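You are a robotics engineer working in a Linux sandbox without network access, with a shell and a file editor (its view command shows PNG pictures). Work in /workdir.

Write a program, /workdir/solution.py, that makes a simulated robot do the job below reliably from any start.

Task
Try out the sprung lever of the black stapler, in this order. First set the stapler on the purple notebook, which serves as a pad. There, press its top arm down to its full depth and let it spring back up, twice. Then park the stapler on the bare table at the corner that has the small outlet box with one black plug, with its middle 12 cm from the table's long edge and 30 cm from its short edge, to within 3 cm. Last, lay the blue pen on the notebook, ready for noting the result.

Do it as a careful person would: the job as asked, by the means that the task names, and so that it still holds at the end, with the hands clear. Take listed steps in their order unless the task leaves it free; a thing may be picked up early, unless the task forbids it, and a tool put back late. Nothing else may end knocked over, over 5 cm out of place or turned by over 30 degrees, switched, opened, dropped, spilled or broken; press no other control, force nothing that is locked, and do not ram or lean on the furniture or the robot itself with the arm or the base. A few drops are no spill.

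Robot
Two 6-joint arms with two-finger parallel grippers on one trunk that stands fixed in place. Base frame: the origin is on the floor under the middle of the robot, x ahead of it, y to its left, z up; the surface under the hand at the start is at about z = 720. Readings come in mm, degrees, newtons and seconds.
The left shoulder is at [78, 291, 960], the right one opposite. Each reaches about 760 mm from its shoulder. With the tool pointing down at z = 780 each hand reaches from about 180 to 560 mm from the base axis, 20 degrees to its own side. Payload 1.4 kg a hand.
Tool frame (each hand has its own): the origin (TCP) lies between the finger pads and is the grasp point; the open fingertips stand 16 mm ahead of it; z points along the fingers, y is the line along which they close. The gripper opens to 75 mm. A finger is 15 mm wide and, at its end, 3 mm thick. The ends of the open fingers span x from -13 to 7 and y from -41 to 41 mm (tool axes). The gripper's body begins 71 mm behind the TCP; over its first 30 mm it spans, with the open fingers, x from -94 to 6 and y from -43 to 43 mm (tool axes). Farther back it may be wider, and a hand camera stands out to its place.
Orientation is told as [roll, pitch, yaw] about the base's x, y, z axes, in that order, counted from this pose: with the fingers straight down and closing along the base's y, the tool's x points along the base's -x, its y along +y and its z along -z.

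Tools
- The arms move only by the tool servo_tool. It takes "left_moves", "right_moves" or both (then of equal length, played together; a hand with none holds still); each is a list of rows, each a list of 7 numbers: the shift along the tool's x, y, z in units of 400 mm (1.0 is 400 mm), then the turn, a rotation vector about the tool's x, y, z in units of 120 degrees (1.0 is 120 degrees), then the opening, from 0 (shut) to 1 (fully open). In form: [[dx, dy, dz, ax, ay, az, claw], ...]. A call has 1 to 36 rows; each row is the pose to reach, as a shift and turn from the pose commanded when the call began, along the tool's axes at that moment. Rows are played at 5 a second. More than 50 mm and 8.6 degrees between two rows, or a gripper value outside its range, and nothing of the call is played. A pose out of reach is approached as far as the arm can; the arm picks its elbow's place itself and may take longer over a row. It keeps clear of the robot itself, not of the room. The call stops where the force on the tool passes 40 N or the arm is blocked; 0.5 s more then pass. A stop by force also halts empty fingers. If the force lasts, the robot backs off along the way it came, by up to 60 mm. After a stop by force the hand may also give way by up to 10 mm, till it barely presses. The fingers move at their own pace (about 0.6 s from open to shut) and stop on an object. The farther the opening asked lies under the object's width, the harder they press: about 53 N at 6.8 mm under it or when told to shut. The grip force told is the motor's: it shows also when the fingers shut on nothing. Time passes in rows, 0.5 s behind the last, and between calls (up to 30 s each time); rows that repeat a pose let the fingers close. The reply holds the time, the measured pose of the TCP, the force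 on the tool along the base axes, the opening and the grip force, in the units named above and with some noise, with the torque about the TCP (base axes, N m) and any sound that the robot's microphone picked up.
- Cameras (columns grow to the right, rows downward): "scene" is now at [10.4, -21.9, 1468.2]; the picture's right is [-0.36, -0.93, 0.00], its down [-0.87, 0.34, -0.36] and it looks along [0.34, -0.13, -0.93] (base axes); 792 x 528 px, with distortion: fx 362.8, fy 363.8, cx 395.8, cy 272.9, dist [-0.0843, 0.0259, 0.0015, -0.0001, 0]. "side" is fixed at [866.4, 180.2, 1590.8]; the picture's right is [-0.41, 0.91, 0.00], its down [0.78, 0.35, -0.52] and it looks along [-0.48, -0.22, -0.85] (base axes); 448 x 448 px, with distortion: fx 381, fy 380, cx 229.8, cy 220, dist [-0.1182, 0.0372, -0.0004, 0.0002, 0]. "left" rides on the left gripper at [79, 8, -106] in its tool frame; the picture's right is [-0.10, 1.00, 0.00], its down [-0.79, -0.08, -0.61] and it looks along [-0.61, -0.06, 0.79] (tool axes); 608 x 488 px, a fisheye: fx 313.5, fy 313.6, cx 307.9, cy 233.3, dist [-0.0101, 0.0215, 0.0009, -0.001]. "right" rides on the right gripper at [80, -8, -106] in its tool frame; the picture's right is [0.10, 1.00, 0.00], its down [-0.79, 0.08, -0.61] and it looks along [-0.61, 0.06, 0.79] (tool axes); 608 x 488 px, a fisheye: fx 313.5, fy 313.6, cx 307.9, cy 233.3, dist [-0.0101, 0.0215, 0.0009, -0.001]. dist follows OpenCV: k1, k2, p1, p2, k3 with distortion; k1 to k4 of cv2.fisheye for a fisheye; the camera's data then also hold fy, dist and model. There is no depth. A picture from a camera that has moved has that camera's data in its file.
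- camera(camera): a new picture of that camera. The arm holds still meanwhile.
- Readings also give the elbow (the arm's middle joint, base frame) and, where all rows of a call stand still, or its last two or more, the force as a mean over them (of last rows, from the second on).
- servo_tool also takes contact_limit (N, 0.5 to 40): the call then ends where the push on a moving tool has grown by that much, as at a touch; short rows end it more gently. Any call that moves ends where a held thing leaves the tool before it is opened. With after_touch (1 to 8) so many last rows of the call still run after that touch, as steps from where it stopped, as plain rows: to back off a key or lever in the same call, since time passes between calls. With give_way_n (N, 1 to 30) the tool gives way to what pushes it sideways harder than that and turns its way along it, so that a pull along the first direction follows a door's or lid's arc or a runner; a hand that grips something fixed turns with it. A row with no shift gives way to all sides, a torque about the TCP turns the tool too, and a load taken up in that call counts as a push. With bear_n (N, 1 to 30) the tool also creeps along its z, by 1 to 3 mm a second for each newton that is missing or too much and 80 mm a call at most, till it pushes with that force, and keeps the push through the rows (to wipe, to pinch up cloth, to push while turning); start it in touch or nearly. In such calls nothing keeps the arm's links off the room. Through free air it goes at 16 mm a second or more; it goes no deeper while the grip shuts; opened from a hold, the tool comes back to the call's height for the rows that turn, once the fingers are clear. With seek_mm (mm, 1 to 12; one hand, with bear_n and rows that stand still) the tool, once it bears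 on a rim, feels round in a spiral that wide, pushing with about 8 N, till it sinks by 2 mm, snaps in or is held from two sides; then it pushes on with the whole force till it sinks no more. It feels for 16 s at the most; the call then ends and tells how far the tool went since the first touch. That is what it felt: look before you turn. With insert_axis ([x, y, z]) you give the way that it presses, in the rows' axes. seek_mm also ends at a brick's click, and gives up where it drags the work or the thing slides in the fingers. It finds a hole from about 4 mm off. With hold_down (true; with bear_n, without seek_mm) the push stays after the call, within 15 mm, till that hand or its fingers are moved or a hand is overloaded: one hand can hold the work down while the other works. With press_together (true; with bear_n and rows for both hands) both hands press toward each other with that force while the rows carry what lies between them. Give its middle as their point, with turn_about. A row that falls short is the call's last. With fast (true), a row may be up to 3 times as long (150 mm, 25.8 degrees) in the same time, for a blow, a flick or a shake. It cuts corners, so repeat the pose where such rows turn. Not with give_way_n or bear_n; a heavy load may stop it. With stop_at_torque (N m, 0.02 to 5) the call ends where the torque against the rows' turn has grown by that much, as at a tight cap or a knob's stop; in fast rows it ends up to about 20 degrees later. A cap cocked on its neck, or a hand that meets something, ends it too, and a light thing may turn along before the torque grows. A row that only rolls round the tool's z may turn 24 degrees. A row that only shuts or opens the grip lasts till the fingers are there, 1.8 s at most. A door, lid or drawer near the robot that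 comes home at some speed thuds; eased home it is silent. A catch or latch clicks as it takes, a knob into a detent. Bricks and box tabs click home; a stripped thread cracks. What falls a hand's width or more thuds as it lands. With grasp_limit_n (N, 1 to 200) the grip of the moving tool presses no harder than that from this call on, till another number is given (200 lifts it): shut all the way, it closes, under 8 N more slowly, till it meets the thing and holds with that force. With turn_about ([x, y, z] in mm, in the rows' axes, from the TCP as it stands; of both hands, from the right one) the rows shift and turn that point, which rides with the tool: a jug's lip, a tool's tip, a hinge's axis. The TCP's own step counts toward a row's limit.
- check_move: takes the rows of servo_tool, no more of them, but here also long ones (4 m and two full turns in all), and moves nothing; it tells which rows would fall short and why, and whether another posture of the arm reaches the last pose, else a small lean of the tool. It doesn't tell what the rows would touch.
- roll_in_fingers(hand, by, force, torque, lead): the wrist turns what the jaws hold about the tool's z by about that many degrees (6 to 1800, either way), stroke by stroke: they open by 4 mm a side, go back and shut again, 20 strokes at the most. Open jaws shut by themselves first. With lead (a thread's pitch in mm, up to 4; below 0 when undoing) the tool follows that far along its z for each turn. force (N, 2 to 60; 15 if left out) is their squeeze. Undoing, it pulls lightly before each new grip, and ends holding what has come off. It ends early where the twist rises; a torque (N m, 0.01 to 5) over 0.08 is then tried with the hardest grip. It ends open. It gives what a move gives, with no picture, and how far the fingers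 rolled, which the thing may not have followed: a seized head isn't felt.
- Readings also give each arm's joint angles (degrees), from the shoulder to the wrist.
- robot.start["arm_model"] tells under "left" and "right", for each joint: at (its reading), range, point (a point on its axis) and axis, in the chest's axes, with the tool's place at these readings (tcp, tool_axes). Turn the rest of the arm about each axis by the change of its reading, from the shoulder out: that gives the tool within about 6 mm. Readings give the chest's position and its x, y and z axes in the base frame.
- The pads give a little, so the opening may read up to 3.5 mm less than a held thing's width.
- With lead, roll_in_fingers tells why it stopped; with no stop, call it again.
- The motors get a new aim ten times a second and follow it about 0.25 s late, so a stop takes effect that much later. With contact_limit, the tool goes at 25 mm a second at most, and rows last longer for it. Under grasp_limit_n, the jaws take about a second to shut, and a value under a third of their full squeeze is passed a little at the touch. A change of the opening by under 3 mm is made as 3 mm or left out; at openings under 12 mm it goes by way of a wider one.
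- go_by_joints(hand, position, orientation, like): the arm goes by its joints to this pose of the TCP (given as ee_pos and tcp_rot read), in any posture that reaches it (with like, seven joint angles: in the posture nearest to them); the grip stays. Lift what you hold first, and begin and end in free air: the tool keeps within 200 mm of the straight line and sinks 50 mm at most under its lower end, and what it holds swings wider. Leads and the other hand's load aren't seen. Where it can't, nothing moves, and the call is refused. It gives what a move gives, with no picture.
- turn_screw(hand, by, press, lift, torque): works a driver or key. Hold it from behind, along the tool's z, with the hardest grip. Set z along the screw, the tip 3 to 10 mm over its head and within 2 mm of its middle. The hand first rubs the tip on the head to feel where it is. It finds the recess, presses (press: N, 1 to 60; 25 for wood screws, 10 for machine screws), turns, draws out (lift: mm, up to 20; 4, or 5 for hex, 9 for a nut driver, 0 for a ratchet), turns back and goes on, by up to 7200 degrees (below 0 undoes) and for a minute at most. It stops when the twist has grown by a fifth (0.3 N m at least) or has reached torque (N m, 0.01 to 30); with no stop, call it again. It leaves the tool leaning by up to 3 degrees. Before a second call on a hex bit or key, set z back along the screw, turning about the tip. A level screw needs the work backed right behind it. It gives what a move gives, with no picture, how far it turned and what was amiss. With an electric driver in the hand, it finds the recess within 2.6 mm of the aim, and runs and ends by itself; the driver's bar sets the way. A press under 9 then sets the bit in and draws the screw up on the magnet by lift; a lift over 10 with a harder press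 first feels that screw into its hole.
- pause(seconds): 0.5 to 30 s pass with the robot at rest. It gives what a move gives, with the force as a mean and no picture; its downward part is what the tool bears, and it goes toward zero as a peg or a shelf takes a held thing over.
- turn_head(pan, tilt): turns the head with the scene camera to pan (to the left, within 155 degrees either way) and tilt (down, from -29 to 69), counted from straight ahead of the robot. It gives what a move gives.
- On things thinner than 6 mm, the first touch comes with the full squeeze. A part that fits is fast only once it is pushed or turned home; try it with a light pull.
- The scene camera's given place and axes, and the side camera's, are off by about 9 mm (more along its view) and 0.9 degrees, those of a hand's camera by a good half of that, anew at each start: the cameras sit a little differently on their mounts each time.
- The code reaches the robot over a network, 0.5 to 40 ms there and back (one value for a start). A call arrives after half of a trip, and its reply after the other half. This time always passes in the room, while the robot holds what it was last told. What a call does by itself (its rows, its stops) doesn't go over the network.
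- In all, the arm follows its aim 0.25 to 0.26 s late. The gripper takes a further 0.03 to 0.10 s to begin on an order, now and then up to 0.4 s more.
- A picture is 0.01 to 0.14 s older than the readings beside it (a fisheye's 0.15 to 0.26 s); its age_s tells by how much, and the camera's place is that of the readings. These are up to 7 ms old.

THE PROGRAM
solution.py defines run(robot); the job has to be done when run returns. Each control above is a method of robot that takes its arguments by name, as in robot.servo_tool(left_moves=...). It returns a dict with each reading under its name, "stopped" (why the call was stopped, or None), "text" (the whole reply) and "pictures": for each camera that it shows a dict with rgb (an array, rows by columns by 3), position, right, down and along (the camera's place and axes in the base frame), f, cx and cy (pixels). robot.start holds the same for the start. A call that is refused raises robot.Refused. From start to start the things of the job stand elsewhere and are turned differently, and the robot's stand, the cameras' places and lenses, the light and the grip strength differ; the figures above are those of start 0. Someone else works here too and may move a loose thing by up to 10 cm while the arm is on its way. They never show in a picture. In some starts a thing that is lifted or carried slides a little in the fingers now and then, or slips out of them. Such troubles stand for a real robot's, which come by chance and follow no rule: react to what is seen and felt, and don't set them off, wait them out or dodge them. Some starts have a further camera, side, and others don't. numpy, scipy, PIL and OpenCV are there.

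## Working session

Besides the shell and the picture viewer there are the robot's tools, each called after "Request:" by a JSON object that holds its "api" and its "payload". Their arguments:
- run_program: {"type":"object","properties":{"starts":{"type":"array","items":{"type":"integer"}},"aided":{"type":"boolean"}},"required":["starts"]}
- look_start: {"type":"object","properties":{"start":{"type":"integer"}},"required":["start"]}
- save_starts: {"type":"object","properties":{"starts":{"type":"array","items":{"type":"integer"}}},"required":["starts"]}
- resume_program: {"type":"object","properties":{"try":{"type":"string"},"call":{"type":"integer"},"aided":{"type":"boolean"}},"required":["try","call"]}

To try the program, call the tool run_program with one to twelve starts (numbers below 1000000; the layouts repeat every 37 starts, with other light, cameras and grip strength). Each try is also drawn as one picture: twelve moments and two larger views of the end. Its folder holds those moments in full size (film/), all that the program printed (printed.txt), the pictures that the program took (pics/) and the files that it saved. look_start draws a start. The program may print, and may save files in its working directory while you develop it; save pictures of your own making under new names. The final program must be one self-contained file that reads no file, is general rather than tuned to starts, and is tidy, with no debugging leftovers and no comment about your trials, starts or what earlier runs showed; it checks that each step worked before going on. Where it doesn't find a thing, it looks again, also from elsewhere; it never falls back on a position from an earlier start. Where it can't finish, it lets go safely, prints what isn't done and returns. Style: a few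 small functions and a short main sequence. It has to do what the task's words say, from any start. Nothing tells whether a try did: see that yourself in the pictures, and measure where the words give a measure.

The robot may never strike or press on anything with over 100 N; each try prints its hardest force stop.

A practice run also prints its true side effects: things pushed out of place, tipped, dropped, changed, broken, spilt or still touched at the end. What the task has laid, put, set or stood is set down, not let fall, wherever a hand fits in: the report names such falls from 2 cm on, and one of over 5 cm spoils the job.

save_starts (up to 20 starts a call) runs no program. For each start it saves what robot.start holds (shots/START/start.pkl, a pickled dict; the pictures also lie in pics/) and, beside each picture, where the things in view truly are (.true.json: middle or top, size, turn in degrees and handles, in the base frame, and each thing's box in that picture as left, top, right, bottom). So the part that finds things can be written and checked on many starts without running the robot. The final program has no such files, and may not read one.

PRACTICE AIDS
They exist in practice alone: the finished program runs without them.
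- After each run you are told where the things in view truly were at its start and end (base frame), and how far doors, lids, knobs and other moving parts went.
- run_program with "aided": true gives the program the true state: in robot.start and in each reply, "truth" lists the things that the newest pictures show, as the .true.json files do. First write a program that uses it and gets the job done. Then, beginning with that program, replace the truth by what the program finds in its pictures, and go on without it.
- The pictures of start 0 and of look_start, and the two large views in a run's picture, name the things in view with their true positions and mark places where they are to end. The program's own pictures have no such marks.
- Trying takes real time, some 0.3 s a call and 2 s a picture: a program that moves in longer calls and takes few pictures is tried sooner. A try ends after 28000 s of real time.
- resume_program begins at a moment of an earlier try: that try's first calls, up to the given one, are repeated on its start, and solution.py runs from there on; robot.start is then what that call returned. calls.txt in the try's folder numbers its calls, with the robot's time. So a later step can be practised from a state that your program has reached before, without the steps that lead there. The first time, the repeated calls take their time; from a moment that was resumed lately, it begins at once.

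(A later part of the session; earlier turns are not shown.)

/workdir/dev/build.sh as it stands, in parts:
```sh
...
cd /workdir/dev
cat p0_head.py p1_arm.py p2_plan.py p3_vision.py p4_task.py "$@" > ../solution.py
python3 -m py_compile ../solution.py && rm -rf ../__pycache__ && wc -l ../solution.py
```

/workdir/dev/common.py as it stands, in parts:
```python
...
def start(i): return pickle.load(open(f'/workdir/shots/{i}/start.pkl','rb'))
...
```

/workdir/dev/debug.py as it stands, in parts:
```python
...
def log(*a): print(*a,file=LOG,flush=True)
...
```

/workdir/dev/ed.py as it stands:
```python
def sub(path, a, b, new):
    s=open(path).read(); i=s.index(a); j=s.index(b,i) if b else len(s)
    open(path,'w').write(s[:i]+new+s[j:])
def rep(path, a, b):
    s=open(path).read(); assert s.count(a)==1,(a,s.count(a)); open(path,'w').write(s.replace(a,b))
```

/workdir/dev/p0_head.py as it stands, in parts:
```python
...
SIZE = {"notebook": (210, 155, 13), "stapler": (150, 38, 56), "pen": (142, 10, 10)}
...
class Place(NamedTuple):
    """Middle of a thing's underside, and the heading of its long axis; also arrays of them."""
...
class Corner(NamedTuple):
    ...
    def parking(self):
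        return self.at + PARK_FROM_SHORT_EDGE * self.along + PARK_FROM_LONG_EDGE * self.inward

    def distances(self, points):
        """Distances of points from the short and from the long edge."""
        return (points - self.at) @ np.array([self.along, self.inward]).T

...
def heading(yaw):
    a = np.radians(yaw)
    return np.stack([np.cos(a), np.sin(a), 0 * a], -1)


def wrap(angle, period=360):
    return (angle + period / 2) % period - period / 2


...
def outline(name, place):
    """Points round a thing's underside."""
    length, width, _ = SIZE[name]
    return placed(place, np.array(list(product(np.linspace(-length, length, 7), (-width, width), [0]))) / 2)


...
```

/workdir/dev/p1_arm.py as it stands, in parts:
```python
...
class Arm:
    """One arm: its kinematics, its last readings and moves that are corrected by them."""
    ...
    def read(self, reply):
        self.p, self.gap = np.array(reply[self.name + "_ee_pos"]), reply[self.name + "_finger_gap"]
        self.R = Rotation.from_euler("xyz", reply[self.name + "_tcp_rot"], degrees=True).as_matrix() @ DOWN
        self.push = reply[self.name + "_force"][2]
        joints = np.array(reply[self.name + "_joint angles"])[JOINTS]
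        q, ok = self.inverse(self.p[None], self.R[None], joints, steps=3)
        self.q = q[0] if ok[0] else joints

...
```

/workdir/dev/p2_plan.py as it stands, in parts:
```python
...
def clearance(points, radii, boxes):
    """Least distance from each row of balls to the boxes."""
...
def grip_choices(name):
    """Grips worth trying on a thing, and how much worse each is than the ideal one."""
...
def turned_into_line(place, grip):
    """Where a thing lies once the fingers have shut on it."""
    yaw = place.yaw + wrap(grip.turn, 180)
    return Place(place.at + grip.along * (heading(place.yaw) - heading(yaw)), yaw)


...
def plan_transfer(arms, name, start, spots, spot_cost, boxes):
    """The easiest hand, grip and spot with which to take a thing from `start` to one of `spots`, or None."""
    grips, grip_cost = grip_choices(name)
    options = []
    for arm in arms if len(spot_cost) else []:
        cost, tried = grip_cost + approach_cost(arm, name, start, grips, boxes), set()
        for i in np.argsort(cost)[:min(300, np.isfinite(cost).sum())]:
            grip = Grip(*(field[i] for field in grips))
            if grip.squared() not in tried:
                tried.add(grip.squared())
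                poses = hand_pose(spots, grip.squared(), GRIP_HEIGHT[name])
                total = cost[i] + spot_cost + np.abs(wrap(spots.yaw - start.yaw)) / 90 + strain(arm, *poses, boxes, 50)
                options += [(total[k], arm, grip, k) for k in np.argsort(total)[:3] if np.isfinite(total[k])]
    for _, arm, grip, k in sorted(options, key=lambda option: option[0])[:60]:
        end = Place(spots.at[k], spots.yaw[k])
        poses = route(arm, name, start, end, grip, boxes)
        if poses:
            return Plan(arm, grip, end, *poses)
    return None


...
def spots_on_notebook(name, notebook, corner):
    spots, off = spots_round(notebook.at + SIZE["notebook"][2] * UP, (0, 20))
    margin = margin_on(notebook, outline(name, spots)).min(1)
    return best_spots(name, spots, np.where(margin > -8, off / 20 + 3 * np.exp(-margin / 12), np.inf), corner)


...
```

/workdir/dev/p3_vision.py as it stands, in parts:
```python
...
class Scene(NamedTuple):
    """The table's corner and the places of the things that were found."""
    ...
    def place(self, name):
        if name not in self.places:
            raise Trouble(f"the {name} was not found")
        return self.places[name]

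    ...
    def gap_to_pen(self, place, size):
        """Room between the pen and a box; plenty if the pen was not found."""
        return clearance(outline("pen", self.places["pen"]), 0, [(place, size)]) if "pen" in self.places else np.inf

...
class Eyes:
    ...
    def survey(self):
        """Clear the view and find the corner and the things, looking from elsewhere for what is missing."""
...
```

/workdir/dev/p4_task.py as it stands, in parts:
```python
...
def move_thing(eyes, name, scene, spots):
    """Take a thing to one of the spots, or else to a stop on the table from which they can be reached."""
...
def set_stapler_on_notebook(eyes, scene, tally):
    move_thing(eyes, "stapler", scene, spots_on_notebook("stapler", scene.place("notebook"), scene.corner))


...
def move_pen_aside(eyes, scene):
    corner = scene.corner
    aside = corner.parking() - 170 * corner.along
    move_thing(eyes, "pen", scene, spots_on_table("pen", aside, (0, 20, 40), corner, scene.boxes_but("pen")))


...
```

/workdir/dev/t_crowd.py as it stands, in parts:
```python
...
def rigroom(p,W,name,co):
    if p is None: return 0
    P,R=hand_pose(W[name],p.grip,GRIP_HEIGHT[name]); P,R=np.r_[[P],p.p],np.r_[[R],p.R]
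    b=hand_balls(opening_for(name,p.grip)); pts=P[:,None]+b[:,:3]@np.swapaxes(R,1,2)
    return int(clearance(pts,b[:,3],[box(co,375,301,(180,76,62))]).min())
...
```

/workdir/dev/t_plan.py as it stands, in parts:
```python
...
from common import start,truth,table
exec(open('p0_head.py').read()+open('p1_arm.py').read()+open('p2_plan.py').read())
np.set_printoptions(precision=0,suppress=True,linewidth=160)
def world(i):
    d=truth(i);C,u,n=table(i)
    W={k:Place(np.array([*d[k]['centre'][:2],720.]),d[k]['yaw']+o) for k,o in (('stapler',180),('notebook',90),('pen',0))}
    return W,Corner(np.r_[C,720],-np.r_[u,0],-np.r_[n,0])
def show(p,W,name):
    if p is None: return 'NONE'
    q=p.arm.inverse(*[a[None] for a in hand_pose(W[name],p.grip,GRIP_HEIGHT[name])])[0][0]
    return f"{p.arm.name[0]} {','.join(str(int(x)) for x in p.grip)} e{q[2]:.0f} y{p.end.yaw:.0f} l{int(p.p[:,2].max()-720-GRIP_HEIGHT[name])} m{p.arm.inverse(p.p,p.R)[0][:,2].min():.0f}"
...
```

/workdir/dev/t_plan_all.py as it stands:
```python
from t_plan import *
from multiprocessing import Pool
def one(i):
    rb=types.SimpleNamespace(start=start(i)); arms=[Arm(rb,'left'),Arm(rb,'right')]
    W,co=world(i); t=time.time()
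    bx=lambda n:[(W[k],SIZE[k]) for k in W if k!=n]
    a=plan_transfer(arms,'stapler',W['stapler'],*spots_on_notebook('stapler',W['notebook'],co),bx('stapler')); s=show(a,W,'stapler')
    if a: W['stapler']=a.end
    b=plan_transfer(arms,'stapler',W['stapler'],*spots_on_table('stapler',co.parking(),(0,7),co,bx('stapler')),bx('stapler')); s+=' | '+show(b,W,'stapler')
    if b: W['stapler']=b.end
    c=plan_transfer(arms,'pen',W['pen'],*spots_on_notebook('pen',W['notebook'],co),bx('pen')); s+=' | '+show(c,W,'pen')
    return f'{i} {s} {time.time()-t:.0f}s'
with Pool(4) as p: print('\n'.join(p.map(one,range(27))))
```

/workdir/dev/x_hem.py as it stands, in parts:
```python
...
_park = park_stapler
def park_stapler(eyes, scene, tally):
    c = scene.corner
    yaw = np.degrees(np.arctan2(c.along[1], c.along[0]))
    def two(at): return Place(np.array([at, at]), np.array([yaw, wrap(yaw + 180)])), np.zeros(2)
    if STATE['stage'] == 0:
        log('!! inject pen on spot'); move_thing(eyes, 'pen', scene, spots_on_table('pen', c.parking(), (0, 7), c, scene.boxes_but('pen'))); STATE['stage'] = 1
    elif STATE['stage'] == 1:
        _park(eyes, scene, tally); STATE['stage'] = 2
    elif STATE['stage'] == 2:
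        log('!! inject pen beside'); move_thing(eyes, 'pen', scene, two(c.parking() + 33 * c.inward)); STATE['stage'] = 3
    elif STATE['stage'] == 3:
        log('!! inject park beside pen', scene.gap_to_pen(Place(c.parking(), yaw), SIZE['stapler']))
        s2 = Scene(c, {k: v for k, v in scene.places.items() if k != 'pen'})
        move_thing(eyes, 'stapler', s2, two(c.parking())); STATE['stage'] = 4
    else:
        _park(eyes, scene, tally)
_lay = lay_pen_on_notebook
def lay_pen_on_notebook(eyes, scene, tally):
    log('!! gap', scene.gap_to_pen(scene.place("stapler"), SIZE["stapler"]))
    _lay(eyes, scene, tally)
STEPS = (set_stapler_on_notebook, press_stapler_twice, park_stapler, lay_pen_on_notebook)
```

```bash
cd /workdir/dev && python3 - <<'EOF'
from ed import *
rep('p2_plan.py','''    return Place(place.at + grip.along * (heading(place.yaw) - heading(yaw)), yaw)''','''    return Place(place.at + np.asarray(grip.along)[..., None] * (heading(place.yaw) - heading(yaw)), yaw)''')
rep('p2_plan.py','''    grips, grip_cost = grip_choices(name)
    options = []
''','''    grips, grip_cost = grip_choices(name)
    room, room_turned = (clearance(outline(name, place), 0, boxes) for place in (start, turned_into_line(start, grips)))
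    grip_cost[room_turned < min(room - 1, 5)] = np.inf
    options = []
''')
EOF
cat > t_hem.py <<'EOF'
from t_plan import *
from t_crowd_lib import box,rigroom
from multiprocessing import Pool
def one(a):
    i,seed=a; rng=np.random.default_rng(seed*100+i)
    rb=types.SimpleNamespace(start=start(i)); arms=[Arm(rb,'left'),Arm(rb,'right')]
    W,co=world(i); W['stapler']=Place(co.parking(),45+rng.uniform(-20,20)); name='pen'
    bx=[(W[k],SIZE[k]) for k in W if k!=name]
    for _ in range(2000):
        q=Place(W[name].at+rng.uniform(50,100)*heading(rng.uniform(0,360)),W[name].yaw+rng.uniform(-10,10))
        d=co.distances(outline(name,q)); gap=clearance(outline(name,q),0,bx)
        if d.min()>5 and d[:,1].max()<245 and 3<gap<70: W[name]=q; break
    else: return 999,f'{i} none'
    a=plan_transfer(arms,name,W[name],*spots_on_notebook(name,W['notebook'],co),bx)
    return gap,f'{i} gap {gap:.0f} at {co.distances(q.at)} y{wrap(q.yaw-45,180):.0f} {show(a,W,name)} r{rigroom(a,W,name,co)}'
with Pool(4) as p: print('\n'.join(s for g,s in sorted(p.map(one,[(i,s) for s in (1,2,3,4) for i in range(27)])) if g<999))
EOF
sed -n '1p;3,8p' t_crowd.py > t_crowd_lib.py; OMP_NUM_THREADS=1 timeout 570 python3 t_hem.py
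```

```text
3 gap 4 at [148. 116.] y7 l 144,36,-7,0,4 e59 y168 l86 m55 r127
15 gap 4 at [209.  80.] y3 l -12,25,-7,36,3 e58 y12 l86 m52 r129
3 gap 4 at [217.  88.] y4 l 168,25,-7,-36,3 e57 y168 l86 m50 r118
26 gap 5 at [169. 182.] y-37 l 156,31,0,18,4 e68 y72 l86 m64 r85
17 gap 6 at [199. 130.] y-64 l 0,36,0,36,4 e69 y-96 l86 m65 r98
0 gap 7 at [204. 104.] y-49 l 180,45,-7,-52,5 e45 y-180 l86 m42 r114
2 gap 7 at [212. 172.] y-89 l 180,49,0,-36,6 e45 y108 l86 m43 r66
7 gap 7 at [213. 118.] y78 l 180,41,0,52,5 e88 y96 l86 m64 r136
25 gap 7 at [180.  94.] y-4 l 156,45,-7,-36,5 e58 y156 l86 m56 r115
14 gap 9 at [210. 120.] y84 l 180,31,0,52,4 e86 y84 l86 m82 r164
12 gap 9 at [212. 131.] y-82 l 0,31,0,-52,4 e78 y-48 l86 m68 r156
25 gap 9 at [143. 128.] y-1 l 144,45,-7,0,5 e42 y144 l86 m39 r114
21 gap 11 at [208. 119.] y-63 l 0,31,0,-52,4 e86 y-48 l86 m82 r155
19 gap 11 at [172. 103.] y38 l 24,41,7,-18,5 e68 y-84 l86 m65 r143
15 gap 12 at [225. 169.] y-11 NONE r0
14 gap 14 at [206. 128.] y84 l 168,31,0,36,4 e72 y84 l86 m67 r149
24 gap 15 at [143. 133.] y-23 l -12,36,-7,0,4 e64 y-60 l86 m60 r124
2 gap 15 at [208. 172.] y84 l 156,41,7,52,5 e65 y84 l86 m62 r127
5 gap 18 at [159.  93.] y49 l 12,36,0,-18,4 e73 y-84 l86 m63 r115
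9 gap 19 at [312.  73.] y-1 NONE r0
19 gap 21 at [177. 124.] y21 l 36,41,7,-18,5 e52 y-84 l86 m47 r130
24 gap 23 at [133. 153.] y-21 l -24,36,0,-18,4 e55 y-60 l86 m51 r115
23 gap 24 at [147. 120.] y38 l 24,41,7,0,5 e59 y-84 l86 m55 r115
10 gap 24 at [210.  75.] y-46 l 156,31,0,18,4 e96 y72 l86 m78 r138
7 gap 24 at [193. 117.] y80 l 180,41,0,36,5 e82 y96 l86 m55 r124
2 gap 26 at [198. 154.] y81 l 168,41,0,52,5 e68 y84 l86 m65 r136
8 gap 26 at [160. 168.] y-3 l -54,36,0,0,4 e61 y-60 l86 m57 r90
1 gap 26 at [134. 130.] y-29 l -12,45,-7,0,5 e56 y-108 l86 m54 r134
25 gap 26 at [196.  80.] y-2 l 144,41,-7,-18,5 e70 y156 l86 m64 r127
26 gap 27 at [223.  82.] y-47 l 168,31,0,18,4 e110 y72 l86 m80 r120
0 gap 29 at [196.  81.] y-49 l 168,31,0,36,4 e72 y72 l86 m68 r172
10 gap 32 at [180.  87.] y-50 l 192,31,-7,-36,4 e67 y156 l86 m62 r112
5 gap 32 at [141.  77.] y50 l 12,36,0,-18,4 e75 y-84 l86 m63 r118
0 gap 33 at [141. 183.] y-48 l 192,49,-7,36,6 e39 y72 l86 m36 r109
11 gap 34 at [134. 159.] y-44 l 180,45,-7,18,5 e52 y120 l86 m49 r114
5 gap 35 at [153.  71.] y63 l 0,36,0,-18,4 e82 y-84 l86 m63 r125
9 gap 36 at [196.  53.] y9 l 0,25,-7,18,3 e66 y-84 l86 m61 r121
20 gap 36 at [196.  56.] y-20 l 12,25,-7,18,3 e68 y24 l86 m62 r139
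16 gap 37 at [177.  64.] y-30 l 180,25,-7,-18,3 e83 y108 l86 m73 r129
24 gap 38 at [152.  95.] y-31 l 0,36,0,18,4 e68 y-60 l86 m64 r139
20 gap 38 at [114. 118.] y-4 l -36,41,0,0,5 e55 y12 l86 m51 r129
21 gap 38 at [159. 137.] y-64 l 12,41,0,18,5 e52 y-36 l86 m48 r103
19 gap 38 at [131. 123.] y21 l 46,45,7,0,5 e55 y-84 l86 m55 r120
23 gap 39 at [123. 115.] y29 l 36,41,7,0,5 e55 y-84 l86 m54 r113
10 gap 40 at [145. 114.] y-48 l 180,36,0,-18,4 e62 y72 l86 m58 r119
7 gap 41 at [178. 131.] y80 l 180,41,0,36,5 e73 y96 l86 m55 r119
0 gap 42 at [191.  63.] y-49 l 168,36,0,18,4 e79 y72 l86 m76 r175
8 gap 43 at [132.  50.] y-4 l -12,31,0,0,4 e83 y-60 l86 m82 r149
9 gap 43 at [213.  49.] y4 l -12,25,-7,0,3 e80 y-84 l86 m79 r130
17 gap 43 at [159. 142.] y-69 l 12,31,0,0,4 e64 y-96 l86 m59 r117
14 gap 44 at [175. 106.] y-87 l 168,31,0,36,4 e78 y84 l86 m73 r153
19 gap 45 at [128. 127.] y37 l 36,45,7,0,5 e58 y-84 l86 m58 r121
16 gap 46 at [122. 171.] y-33 l 156,41,0,0,5 e62 y108 l86 m59 r105
14 gap 46 at [172. 129.] y-88 l 180,31,0,36,4 e73 y84 l86 m69 r154
16 gap 47 at [206.  74.] y-41 l 168,31,0,18,4 e101 y108 l86 m96 r162
26 gap 49 at [174.  91.] y-31 l 192,25,0,-18,3 e72 y72 l86 m59 r92
10 gap 50 at [128. 140.] y-51 l 180,41,0,0,5 e65 y72 l86 m62 r123
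11 gap 50 at [134. 157.] y-57 l 180,45,-7,18,5 e54 y120 l86 m52 r120
11 gap 50 at [122. 144.] y-43 l 180,45,-7,18,5 e56 y120 l86 m54 r124
6 gap 51 at [199. 151.] y-18 l 24,10,0,18,1 e111 y24 l86 m95 r69
23 gap 51 at [113.  61.] y33 l 24,36,7,0,4 e61 y-84 l86 m60 r129
18 gap 52 at [126.  87.] y48 l 204,31,0,0,4 e69 y96 l86 m68 r125
1 gap 52 at [155.  52.] y-14 l 0,31,-7,0,4 e66 y-108 l86 m65 r167
12 gap 52 at [160. 154.] y-81 l -24,45,0,-18,5 e55 y-60 l86 m52 r124
23 gap 53 at [105.  81.] y27 l 36,36,7,0,4 e56 y-84 l86 m55 r121
9 gap 53 at [320.  38.] y-8 l -24,31,0,0,4 e103 y-84 l86 m87 r141
4 gap 54 at [158.  79.] y83 l 0,36,0,-18,4 e66 y-108 l86 m61 r177
20 gap 55 at [195.  30.] y-11 l 0,25,-7,18,3 e79 y24 l86 m72 r145
4 gap 55 at [161.  91.] y84 l 12,36,0,-18,4 e68 y-108 l86 m67 r171
22 gap 56 at [144.  84.] y71 l 12,41,0,-18,5 e65 y-96 l86 m65 r150
3 gap 57 at [98. 90.] y8 l 156,41,-7,0,5 e60 y156 l86 m60 r148
1 gap 57 at [ 97. 129.] y-19 l -24,45,0,-18,5 e51 y-108 l86 m51 r145
20 gap 58 at [ 94. 123.] y-5 l -36,41,0,-18,5 e53 y-96 l86 m52 r143
6 gap 58 at [167. 120.] y-26 l -24,18,0,0,2 e128 y24 l86 m99 r119
12 gap 58 at [159. 156.] y-88 l -12,41,0,-36,5 e60 y-60 l86 m56 r142
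4 gap 59 at [158.  97.] y86 l 12,36,0,-18,4 e65 y-108 l86 m64 r170
8 gap 60 at [160. 202.] y-14 r 12,45,0,-18,5 e49 y96 l86 m49 r44
3 gap 60 at [200.  29.] y9 l 168,31,0,0,4 e79 y168 l86 m78 r163
25 gap 60 at [ 96. 164.] y-9 NONE r0
22 gap 61 at [138.  89.] y70 l 12,41,0,-18,5 e60 y-96 l86 m60 r149
7 gap 61 at [156. 152.] y63 l 192,45,0,36,5 e57 y96 l86 m57 r109
15 gap 63 at [103. 158.] y4 l -54,49,0,0,6 e50 y-108 l86 m51 r110
11 gap 64 at [115. 132.] y-50 l 180,45,0,18,5 e59 y120 l86 m59 r136
21 gap 64 at [126. 152.] y-62 l 0,41,0,-18,5 e55 y-48 l86 m55 r130
2 gap 64 at [157. 152.] y83 l 180,41,0,36,5 e62 y84 l86 m59 r129
5 gap 64 at [119. 103.] y49 l 24,41,0,0,5 e72 y-84 l86 m64 r96
18 gap 65 at [105.  85.] y43 l 204,31,7,0,4 e72 y84 l86 m71 r124
22 gap 65 at [141.  85.] y75 l 12,41,0,0,5 e61 y-96 l86 m61 r138
24 gap 65 at [163.  67.] y-27 l -12,31,0,0,4 e82 y-60 l86 m81 r153
21 gap 65 at [128. 138.] y-63 l 0,41,0,-18,5 e62 y-48 l86 m62 r140
4 gap 65 at [155.  93.] y-89 l 0,36,0,-18,4 e64 y-108 l86 m63 r174
18 gap 65 at [135. 105.] y59 l 192,31,0,0,4 e65 y96 l86 m64 r126
12 gap 65 at [147.  98.] y81 l 0,36,0,-18,4 e66 y-60 l86 m65 r139
8 gap 66 at [147. 208.] y-7 r 0,49,0,-18,6 e50 y96 l86 m50 r35
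26 gap 66 at [123.  88.] y-38 l 180,31,0,0,4 e84 y72 l86 m75 r111
6 gap 66 at [167.  78.] y-29 l -12,18,0,18,2 e133 y12 l86 m99 r123
18 gap 67 at [128.  90.] y61 l 192,31,0,0,4 e70 y108 l86 m69 r131
17 gap 67 at [126. 141.] y-62 l 0,36,0,0,4 e68 y-96 l86 m67 r123
17 gap 67 at [116. 169.] y-60 l 0,36,0,-18,4 e62 y-96 l86 m61 r123
16 gap 67 at [103. 207.] y-24 l 144,45,0,18,5 e54 y108 l86 m55 r89
6 gap 67 at [217.  79.] y-18 l 24,10,0,18,1 e131 y24 l86 m95 r100
1 gap 68 at [ 91. 136.] y-30 l -24,45,0,-18,5 e49 y-108 l86 m50 r146
15 gap 69 at [159. 203.] y-2 NONE r0
22 gap 69 at [131.  91.] y71 l 12,41,0,-18,5 e58 y-96 l86 m58 r149
```

```bash
cd /workdir/dev && python3 - <<'EOF'
from ed import *
sub('p4_task.py','def lay_pen_on_notebook','STEPS = (','''def lay_pen_on_notebook(eyes, scene, tally):
    """Lay the pen down. If the stapler hems it in or may hide it, free it instead; the stapler is then parked anew."""
    hemmed_in = scene.gap_to_pen(scene.place("stapler"), SIZE["stapler"]) < (15 if tally["setbacks"] < 3 else 70)
    hidden = "pen" not in scene.places and not tally["freed"] and not tally[lay_pen_on_notebook]
    if hemmed_in or hidden:
        set_stapler_on_notebook(eyes, scene, tally)
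        tally["freed"] += 1
        move_pen_aside(eyes, eyes.survey())
    else:
        move_thing(eyes, "pen", scene, spots_on_notebook("pen", scene.place("notebook"), scene.corner))


''')
rep('p2_plan.py','''    room, room_turned = (clearance(outline(name, place), 0, boxes) for place in (start, turned_into_line(start, grips)))
    grip_cost[room_turned < min(room - 1, 5)] = np.inf
''','''    room = clearance(outline(name, start), 0, boxes)
    grip_cost[clearance(outline(name, turned_into_line(start, grips)), 0, boxes) < min(room - 1, 5)] = np.inf
''')
s=open('x_hem.py').read()
s=s.replace("""    elif STATE['stage'] == 1:
        _park(eyes, scene, tally); STATE['stage'] = 2
""","""    elif STATE['stage'] == 1:
        log('!! inject park on pen')
        s2 = Scene(c, {k: v for k, v in scene.places.items() if k != 'pen'})
        move_thing(eyes, 'stapler', s2, two(c.parking())); STATE['stage'] = 4
""")
open('x_hid.py','w').write(s)
EOF
./build.sh debug.py x_hid.py; OMP_NUM_THREADS=1 python3 t_plan_all.py
```

```text
1223 ../solution.py
0 r 0,45,0,-18,0 e57 y72 l43 m57 | l 180,36,0,8,0 e76 y144 l43 m68 | l 180,45,0,18,5 e56 y72 l86 m56 4s
1 r 0,25,0,8,0 e72 y48 l43 m71 | l 180,41,0,8,0 e57 y120 l43 m56 | l -12,41,0,-18,5 e58 y-108 l86 m58 6s
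2 r 0,18,0,8,0 e75 y48 l43 m74 | r 10,18,0,8,0 e149 y48 l43 m52 | l 180,36,0,36,4 e82 y108 l86 m66 4s
3 r 0,41,0,-5,0 e63 y96 l43 m63 | l 180,31,0,8,0 e98 y168 l43 m79 | l 168,36,0,0,4 e67 y168 l86 m66 6s
4 r 0,25,0,-5,0 e66 y60 l43 m64 | l 180,36,0,8,0 e69 y120 l43 m68 | l 12,41,0,-18,5 e62 y-108 l86 m62 5s
5 r 0,18,0,-5,0 e73 y72 l43 m71 | l 180,45,0,8,0 e59 y84 l43 m58 | l 12,36,0,-18,4 e77 y-84 l86 m63 6s
6 l 180,18,0,-5,0 e129 y60 l43 m99 | l 180,18,0,-5,0 e101 y108 l43 m99 | l 0,18,0,0,2 e127 y12 l86 m101 6s
7 r 0,31,0,-5,0 e73 y72 l43 m72 | r 0,25,0,-5,0 e144 y48 l43 m73 | l 192,45,0,18,5 e73 y96 l86 m54 4s
8 r 0,25,0,-5,0 e73 y108 l43 m72 | l 180,31,0,-5,0 e82 y108 l43 m79 | l -36,36,0,0,4 e59 y-60 l86 m58 7s
9 r 0,31,0,-18,0 e69 y72 l43 m68 | l 180,31,0,8,0 e78 y-156 l43 m65 | l 0,25,0,0,3 e87 y-84 l86 m79 8s
10 r 0,25,0,8,0 e64 y48 l43 m63 | l 180,36,0,8,0 e60 y96 l43 m58 | l 180,31,0,0,4 e80 y72 l86 m73 8s
11 r 0,18,0,8,0 e64 y12 l43 m62 | NONE | l 180,45,0,52,5 e52 y108 l110 m52 4s
12 r 0,18,0,8,0 e91 y96 l43 m89 | l 180,41,0,8,0 e64 y132 l43 m63 | l 0,36,0,-18,4 e86 y-60 l86 m65 8s
13 r 0,31,0,-5,0 e74 y-60 l43 m73 | l 0,41,0,-5,0 e65 y-60 l43 m64 | l 12,41,0,-18,5 e59 y-60 l86 m58 5s
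14 r 0,25,0,8,0 e74 y48 l43 m71 | l 180,31,0,8,0 e65 y108 l43 m64 | l 180,31,0,0,4 e76 y84 l86 m75 9s
15 r 0,25,0,8,0 e76 y48 l43 m74 | l 180,31,0,-5,0 e72 y132 l43 m70 | l -36,41,0,18,5 e56 y-108 l86 m55 8s
16 r 0,25,0,-5,0 e77 y108 l43 m75 | l 180,31,0,-5,0 e88 y132 l43 m84 | l 156,31,0,0,4 e69 y108 l86 m68 9s
17 r 0,18,0,-5,0 e72 y48 l43 m70 | l 180,36,0,8,0 e59 y96 l43 m57 | l 0,31,0,0,4 e85 y-96 l86 m78 9s
18 r 0,25,0,-5,0 e68 y72 l43 m67 | l 180,25,0,-5,0 e88 y96 l43 m80 | l 204,36,7,0,4 e54 y96 l86 m54 9s
19 r 0,18,0,-5,0 e84 y96 l43 m83 | l 180,41,0,8,0 e65 y144 l43 m64 | l 24,41,0,0,5 e63 y-84 l86 m62 9s
20 r 0,45,0,-18,0 e60 y72 l43 m60 | l 180,31,0,8,0 e89 y132 l43 m77 | l -12,36,0,0,4 e68 y24 l86 m67 6s
21 r 0,41,0,-5,0 e63 y-48 l43 m62 | l 0,31,0,8,0 e84 y-48 l43 m71 | l 0,36,0,0,4 e71 y-36 l86 m71 6s
22 r 0,25,0,-5,0 e76 y48 l43 m74 | r 0,31,0,-5,0 e141 y48 l43 m62 | l 24,41,0,-18,5 e59 y-96 l86 m59 7s
23 r 0,31,0,-5,0 e69 y96 l43 m67 | l 180,31,0,8,0 e77 y96 l43 m69 | l 54,49,7,0,6 e50 y-84 l86 m51 6s
24 r 0,45,0,-18,0 e56 y96 l43 m56 | l 180,31,0,8,0 e93 y108 l43 m76 | l -12,36,0,0,4 e60 y-60 l86 m59 6s
25 r 0,31,0,-5,0 e66 y36 l43 m65 | r 0,41,0,8,0 e154 y36 l43 m50 | l 156,41,-7,18,5 e56 y144 l86 m56 3s
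26 r 0,18,0,8,0 e83 y60 l43 m81 | l 180,31,0,8,0 e70 y120 l43 m68 | l 168,31,0,0,4 e73 y72 l86 m72 5s
```

Request:
{"api": "run_program", "payload": {"starts": [111,112,117,118]}}

```text
start 111: the program ran to its end; ended at 812 s after 588 calls; force stops 1, the hardest at 40 N; side effects: none; picture: runs/029_start111/film.png
truly, at the start (base frame, mm): stapler middle [637.0, -5.0, 736.0], turned -135.0 degrees; notebook middle [322.0, -165.0, 726.0], turned 124.0 degrees; stapler arm middle [636.0, -6.0, 761.0], turned to -0.0 degrees (shut 0.0, open 9.0); table front edge top [202.0, -357.0, 720.0], turned -135.0 degrees; pen middle [708.0, 161.0, 725.0], turned 175.0 degrees; test probe middle [526.0, -257.0, 726.0], turned -135.0 degrees; printed wheel middle [615.0, -194.0, 760.0], turned to 0.0 degrees (shut 0.0, open 360.0); long link middle [408.0, -436.0, 728.0], turned -127.0 degrees; red meter lead middle [477.0, -428.0, 726.0]; insulated screwdriver middle [255.0, -514.0, 726.0], turned 135.0 degrees; USB cable middle [625.0, -312.0, 735.0]; motor test rig middle [666.0, -143.0, 751.0], turned -135.0 degrees
truly, at the end (base frame, mm): stapler middle [570.0, 39.0, 736.0], turned -39.0 degrees; notebook middle [323.0, -165.0, 726.0], turned 124.0 degrees; stapler arm middle [571.0, 38.0, 761.0], turned to -0.0 degrees (shut 0.0, open 9.0); table front edge top [202.0, -357.0, 720.0], turned -135.0 degrees; pen middle [337.0, -147.0, 739.0], turned 71.0 degrees; short link middle [281.0, -551.0, 728.0], turned -155.0 degrees; insulated screwdriver middle [255.0, -514.0, 726.0], turned 135.0 degrees; long link middle [408.0, -436.0, 728.0], turned -127.0 degrees; circuit board middle [163.0, -643.0, 726.0], turned -130.0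 degrees; enter key middle [444.0, -678.0, 739.0], slid to -0.0 (shut 0.0, open 2.0); red meter lead middle [477.0, -428.0, 726.0]; cross screwdriver middle [212.0, -750.0, 735.0], turned -131.0 degrees; space bar middle [535.0, -562.0, 739.0], slid to -0.0 (shut 0.0, open 2.0); laptop middle [529.0, -601.0, 729.0], turned -142.0 degrees; solder dispenser middle [290.0, -806.0, 729.0], turned 145.0 degrees; laptop lid middle [621.0, -721.0, 847.0], turned to 112.1 degrees (shut 0.0, open 130.0)
truly, parts that move: stapler arm turns from 0 (shut) to 9 (open) degrees: -0 at the start, -0 to 9 on the way, -0 at the end; printed wheel turns from 0 (shut) to 360 (open) degrees: 0 at the start, 0 to 0 on the way, 0 at the end; enter key slides from 0 (shut) to 2 (open) mm: -0 at the start, -0 to -0 on the way, -0 at the end; space bar slides from 0 (shut) to 2 (open) mm: -0 at the start, -0 to -0 on the way, -0 at the end; laptop lid turns from 0 (shut) to 130 (open) degrees: 112.1 at the start, 112.1 to 112.1 on the way, 112.1 at the end; speed knob turns from 0 (shut) to 270 (open) degrees: 0 at the start, 0 to 0 on the way, 0 at the end; test button slides from 0 (shut) to 2 (open) mm: -0 at the start, -0 to -0 on the way, -0 at the end; direction switch turns from -25 (shut) to 25 (open) degrees: -0 at the start, -0 to -0 on the way, -0 at the end
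Trouble with the step 'set stapler on notebook': the stapler slid in the fingers and was set down to be gripped anew
Trouble with the step 'set stapler on notebook': the right arm was stopped: stopped in row 1 (right hand): the force on the tool passed its limit at 40 N (the readings are from after the stop); the commanded pose is now the measured one
Done.

start 112: the program ran to its end; ended at 1020 s after 686 calls; force stops 0; side effects: none; picture: runs/029_start112/film.png
truly, at the start (base frame, mm): stapler middle [473.0, 22.0, 736.0], turned -135.0 degrees; notebook middle [289.0, -191.0, 726.0], turned 135.0 degrees; stapler arm middle [472.0, 21.0, 761.0], turned to -0.0 degrees (shut 0.0, open 9.0); table front edge top [166.0, -392.0, 720.0], turned -135.0 degrees; pen middle [686.0, 204.0, 725.0], turned 24.0 degrees; test probe middle [491.0, -293.0, 726.0], turned -135.0 degrees; printed wheel middle [580.0, -229.0, 760.0], turned to 0.0 degrees (shut 0.0, open 360.0); motor test rig middle [631.0, -178.0, 751.0], turned -135.0 degrees; speed knob middle [665.0, -125.0, 752.0], turned to 0.0 degrees (shut 0.0, open 270.0); direction switch middle [682.0, -151.0, 756.0], turned to -0.0 degrees (shut -25.0, open 25.0); USB cable middle [590.0, -347.0, 735.0]; long link middle [373.0, -472.0, 728.0], turned -127.0 degrees; USB plug middle [672.0, -244.0, 752.0], turned -141.0 degrees; red meter lead middle [442.0, -463.0, 726.0]; black meter lead middle [693.0, -212.0, 732.0]
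truly, at the end (base frame, mm): stapler middle [550.0, 0.0, 736.0], turned -143.0 degrees; notebook middle [287.0, -194.0, 726.0], turned 134.0 degrees; stapler arm middle [549.0, -1.0, 761.0], turned to -0.0 degrees (shut 0.0, open 9.0); table front edge top [166.0, -392.0, 720.0], turned -135.0 degrees; pen middle [285.0, -165.0, 739.0], turned -107.0 degrees; insulated screwdriver middle [220.0, -549.0, 726.0], turned 135.0 degrees; short link middle [246.0, -587.0, 728.0], turned -155.0 degrees; long link middle [373.0, -472.0, 728.0], turned -127.0 degrees; red meter lead middle [442.0, -463.0, 726.0]; enter key middle [409.0, -713.0, 739.0], slid to -0.0 (shut 0.0, open 2.0); circuit board middle [127.0, -679.0, 726.0], turned -130.0 degrees; space bar middle [500.0, -598.0, 739.0], slid to -0.0 (shut 0.0, open 2.0); laptop middle [493.0, -636.0, 729.0], turned -142.0 degrees; cross screwdriver middle [177.0, -785.0, 735.0], turned -131.0 degrees; laptop lid middle [585.0, -756.0, 847.0], turned to 112.1 degrees (shut 0.0, open 130.0); solder dispenser middle [255.0, -841.0, 729.0], turned 145.0 degrees
truly, parts that move: stapler arm turns from 0 (shut) to 9 (open) degrees: -0 at the start, -0 to 9 on the way, -0 at the end; printed wheel turns from 0 (shut) to 360 (open) degrees: 0 at the start, 0 to 0 on the way, 0 at the end; speed knob turns from 0 (shut) to 270 (open) degrees: 0 at the start, 0 to 0 on the way, 0 at the end; direction switch turns from -25 (shut) to 25 (open) degrees: -0 at the start, -0 to -0 on the way, -0 at the end; enter key slides from 0 (shut) to 2 (open) mm: -0 at the start, -0 to -0 on the way, -0 at the end; space bar slides from 0 (shut) to 2 (open) mm: -0 at the start, -0 to -0 on the way, -0 at the end; laptop lid turns from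 0 (shut) to 130 (open) degrees: 112.1 at the start, 112.1 to 112.1 on the way, 112.1 at the end; test button slides from 0 (shut) to 2 (open) mm: -0 at the start, -0 to -0 on the way, -0 at the end
Trouble with the step 'lay pen on notebook': the stapler slid in the fingers and was set down to be gripped anew
Trouble with the step 'park stapler': the stapler slid in the fingers and was set down to be gripped anew
Trouble with the step 'park stapler': the hand does not see the stapler where it was
Done.

start 117: the program ran to its end; ended at 751 s after 537 calls; force stops 0; side effects: none; picture: runs/029_start117/film.png
truly, at the start (base frame, mm): stapler middle [354.0, 296.0, 736.0], turned -90.0 degrees; notebook middle [311.0, -14.0, 726.0], turned 117.0 degrees; stapler arm middle [354.0, 295.0, 761.0], turned to -0.0 degrees (shut 0.0, open 9.0); table front edge top [345.0, -210.0, 720.0], turned -90.0 degrees; pen middle [314.0, 521.0, 725.0], turned 17.0 degrees; test probe middle [504.0, 90.0, 726.0], turned -90.0 degrees; printed wheel middle [522.0, 198.0, 760.0], turned to 0.0 degrees (shut 0.0, open 360.0); long link middle [547.0, -120.0, 728.0], turned -82.0 degrees; speed knob middle [509.0, 332.0, 752.0], turned to 0.0 degrees (shut 0.0, open 270.0); red meter lead middle [590.0, -65.0, 726.0]; motor test rig middle [522.0, 270.0, 751.0], turned -90.0 degrees; insulated screwdriver middle [494.0, -283.0, 726.0], turned 180.0 degrees; USB cable middle [612.0, 121.0, 735.0]; power supply cord middle [499.0, 503.0, 735.0]; motor return lead middle [548.0, 434.0, 726.0]; USB plug middle [598.0, 252.0, 752.0], turned -96.0 degrees
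truly, at the end (base frame, mm): stapler middle [324.0, 342.0, 736.0], turned -23.0 degrees; notebook middle [311.0, -15.0, 726.0], turned 117.0 degrees; stapler arm middle [325.0, 342.0, 761.0], turned to -0.0 degrees (shut 0.0, open 9.0); table front edge top [345.0, -210.0, 720.0], turned -90.0 degrees; pen middle [292.0, -22.0, 737.0], turned 37.0 degrees; power supply plug middle [525.0, 548.0, 757.0], turned -90.0 degrees; power supply cord middle [499.0, 503.0, 735.0]; left outlet box switch middle [526.0, 612.0, 750.0], turned to 10.0 degrees (shut -10.0, open 10.0); circuit board middle [520.0, -440.0, 726.0], turned -85.0 degrees; speed knob middle [509.0, 332.0, 752.0], turned to 0.0 degrees (shut 0.0, open 270.0); motor return lead middle [548.0, 434.0, 726.0]; motor lead middle [577.0, 421.0, 726.0]; motor test rig middle [522.0, 270.0, 751.0], turned -90.0 degrees; cross screwdriver middle [630.0, -480.0, 735.0], turned -86.0 degrees; insulated screwdriver middle [494.0, -283.0, 726.0], turned 180.0 degrees; short link middle [539.0, -291.0, 728.0], turned -110.0 degrees
truly, parts that move: stapler arm turns from 0 (shut) to 9 (open) degrees: -0 at the start, -0 to 9 on the way, -0 at the end; printed wheel turns from 0 (shut) to 360 (open) degrees: 0 at the start, 0 to 0 on the way, 0 at the end; speed knob turns from 0 (shut) to 270 (open) degrees: 0 at the start, 0 to 0 on the way, 0 at the end; left outlet box switch turns from -10 (shut) to 10 (open) degrees: 10 at the start, 10 to 10 on the way, 10 at the end; test button slides from 0 (shut) to 2 (open) mm: -0 at the start, -0 to -0 on the way, -0 at the end; direction switch turns from -25 (shut) to 25 (open) degrees: -0 at the start, -0 to -0 on the way, -0 at the end; meter dial turns from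 0 (shut) to 270 (open) degrees: 0 at the start, 0 to 0 on the way, 0 at the end; voltage trimmer turns from 0 (shut) to 240 (open) degrees: 120 at the start, 120 to 120 on the way, 120 at the end
Trouble with the step 'set stapler on notebook': the hand does not see the stapler where it was
Trouble with the step 'set stapler on notebook': the stapler slid in the fingers and was set down to be gripped anew
Done.

start 118: the program ran to its end; ended at 827 s after 572 calls; force stops 0; side effects: none; picture: runs/029_start118/film.png
truly, at the start (base frame, mm): stapler middle [558.0, -59.0, 736.0], turned -135.0 degrees; notebook middle [304.0, -314.0, 726.0], turned -49.0 degrees; stapler arm middle [557.0, -60.0, 761.0], turned to -0.0 degrees (shut 0.0, open 9.0); table front edge top [131.0, -428.0, 720.0], turned -135.0 degrees; pen middle [623.0, 97.0, 725.0], turned 115.0 degrees; test probe middle [456.0, -328.0, 726.0], turned -135.0 degrees; printed wheel middle [545.0, -264.0, 760.0], turned to 0.0 degrees (shut 0.0, open 360.0); motor test rig middle [595.0, -213.0, 751.0], turned -135.0 degrees; long link middle [337.0, -507.0, 728.0], turned -127.0 degrees; USB cable middle [554.0, -382.0, 735.0]; speed knob middle [630.0, -160.0, 752.0], turned to 0.0 degrees (shut 0.0, open 270.0); red meter lead middle [406.0, -498.0, 726.0]
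truly, at the end (base frame, mm): stapler middle [517.0, -42.0, 736.0], turned -140.0 degrees; notebook middle [305.0, -315.0, 726.0], turned -50.0 degrees; stapler arm middle [516.0, -43.0, 761.0], turned to -0.0 degrees (shut 0.0, open 9.0); table front edge top [131.0, -428.0, 720.0], turned -135.0 degrees; pen middle [311.0, -287.0, 738.0], turned 97.0 degrees; long link middle [337.0, -507.0, 728.0], turned -127.0 degrees; insulated screwdriver middle [185.0, -584.0, 726.0], turned 135.0 degrees; red meter lead middle [406.0, -498.0, 726.0]; short link middle [211.0, -622.0, 728.0], turned -155.0 degrees; space bar middle [465.0, -633.0, 739.0], slid to -0.0 (shut 0.0, open 2.0); laptop middle [458.0, -671.0, 729.0], turned -142.0 degrees; enter key middle [373.0, -748.0, 739.0], slid to -0.0 (shut 0.0, open 2.0); test probe middle [456.0, -328.0, 726.0], turned -135.0 degrees; circuit board middle [92.0, -714.0, 726.0], turned -130.0 degrees; USB cable middle [554.0, -382.0, 735.0]; meter dial middle [597.0, -450.0, 755.0], turned to 0.0 degrees (shut 0.0, open 270.0)
truly, parts that move: stapler arm turns from 0 (shut) to 9 (open) degrees: -0 at the start, -0 to 9 on the way, -0 at the end; printed wheel turns from 0 (shut) to 360 (open) degrees: 0 at the start, 0 to 0 on the way, 0 at the end; speed knob turns from 0 (shut) to 270 (open) degrees: 0 at the start, 0 to 0 on the way, 0 at the end; space bar slides from 0 (shut) to 2 (open) mm: -0 at the start, -0 to -0 on the way, -0 at the end; enter key slides from 0 (shut) to 2 (open) mm: -0 at the start, -0 to -0 on the way, -0 at the end; meter dial turns from 0 (shut) to 270 (open) degrees: 0 at the start, 0 to 0 on the way, 0 at the end; test button slides from 0 (shut) to 2 (open) mm: -0 at the start, -0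 to -0 on the way, -0 at the end; direction switch turns from -25 (shut) to 25 (open) degrees: -0 at the start, -0 to -0 on the way, -0 at the end
Trouble with the step 'set stapler on notebook': the stapler slid in the fingers and was set down to be gripped anew
Trouble with the step 'park stapler': the fingers did not close on the pen
Trouble with the step 'park stapler': the pen has moved
Trouble with the step 'park stapler': the hand does not see the pen where it was
Trouble with the step 'park stapler': the hand does not see the pen where it was
Trouble with the step 'park stapler': the pen has moved
Done.
```

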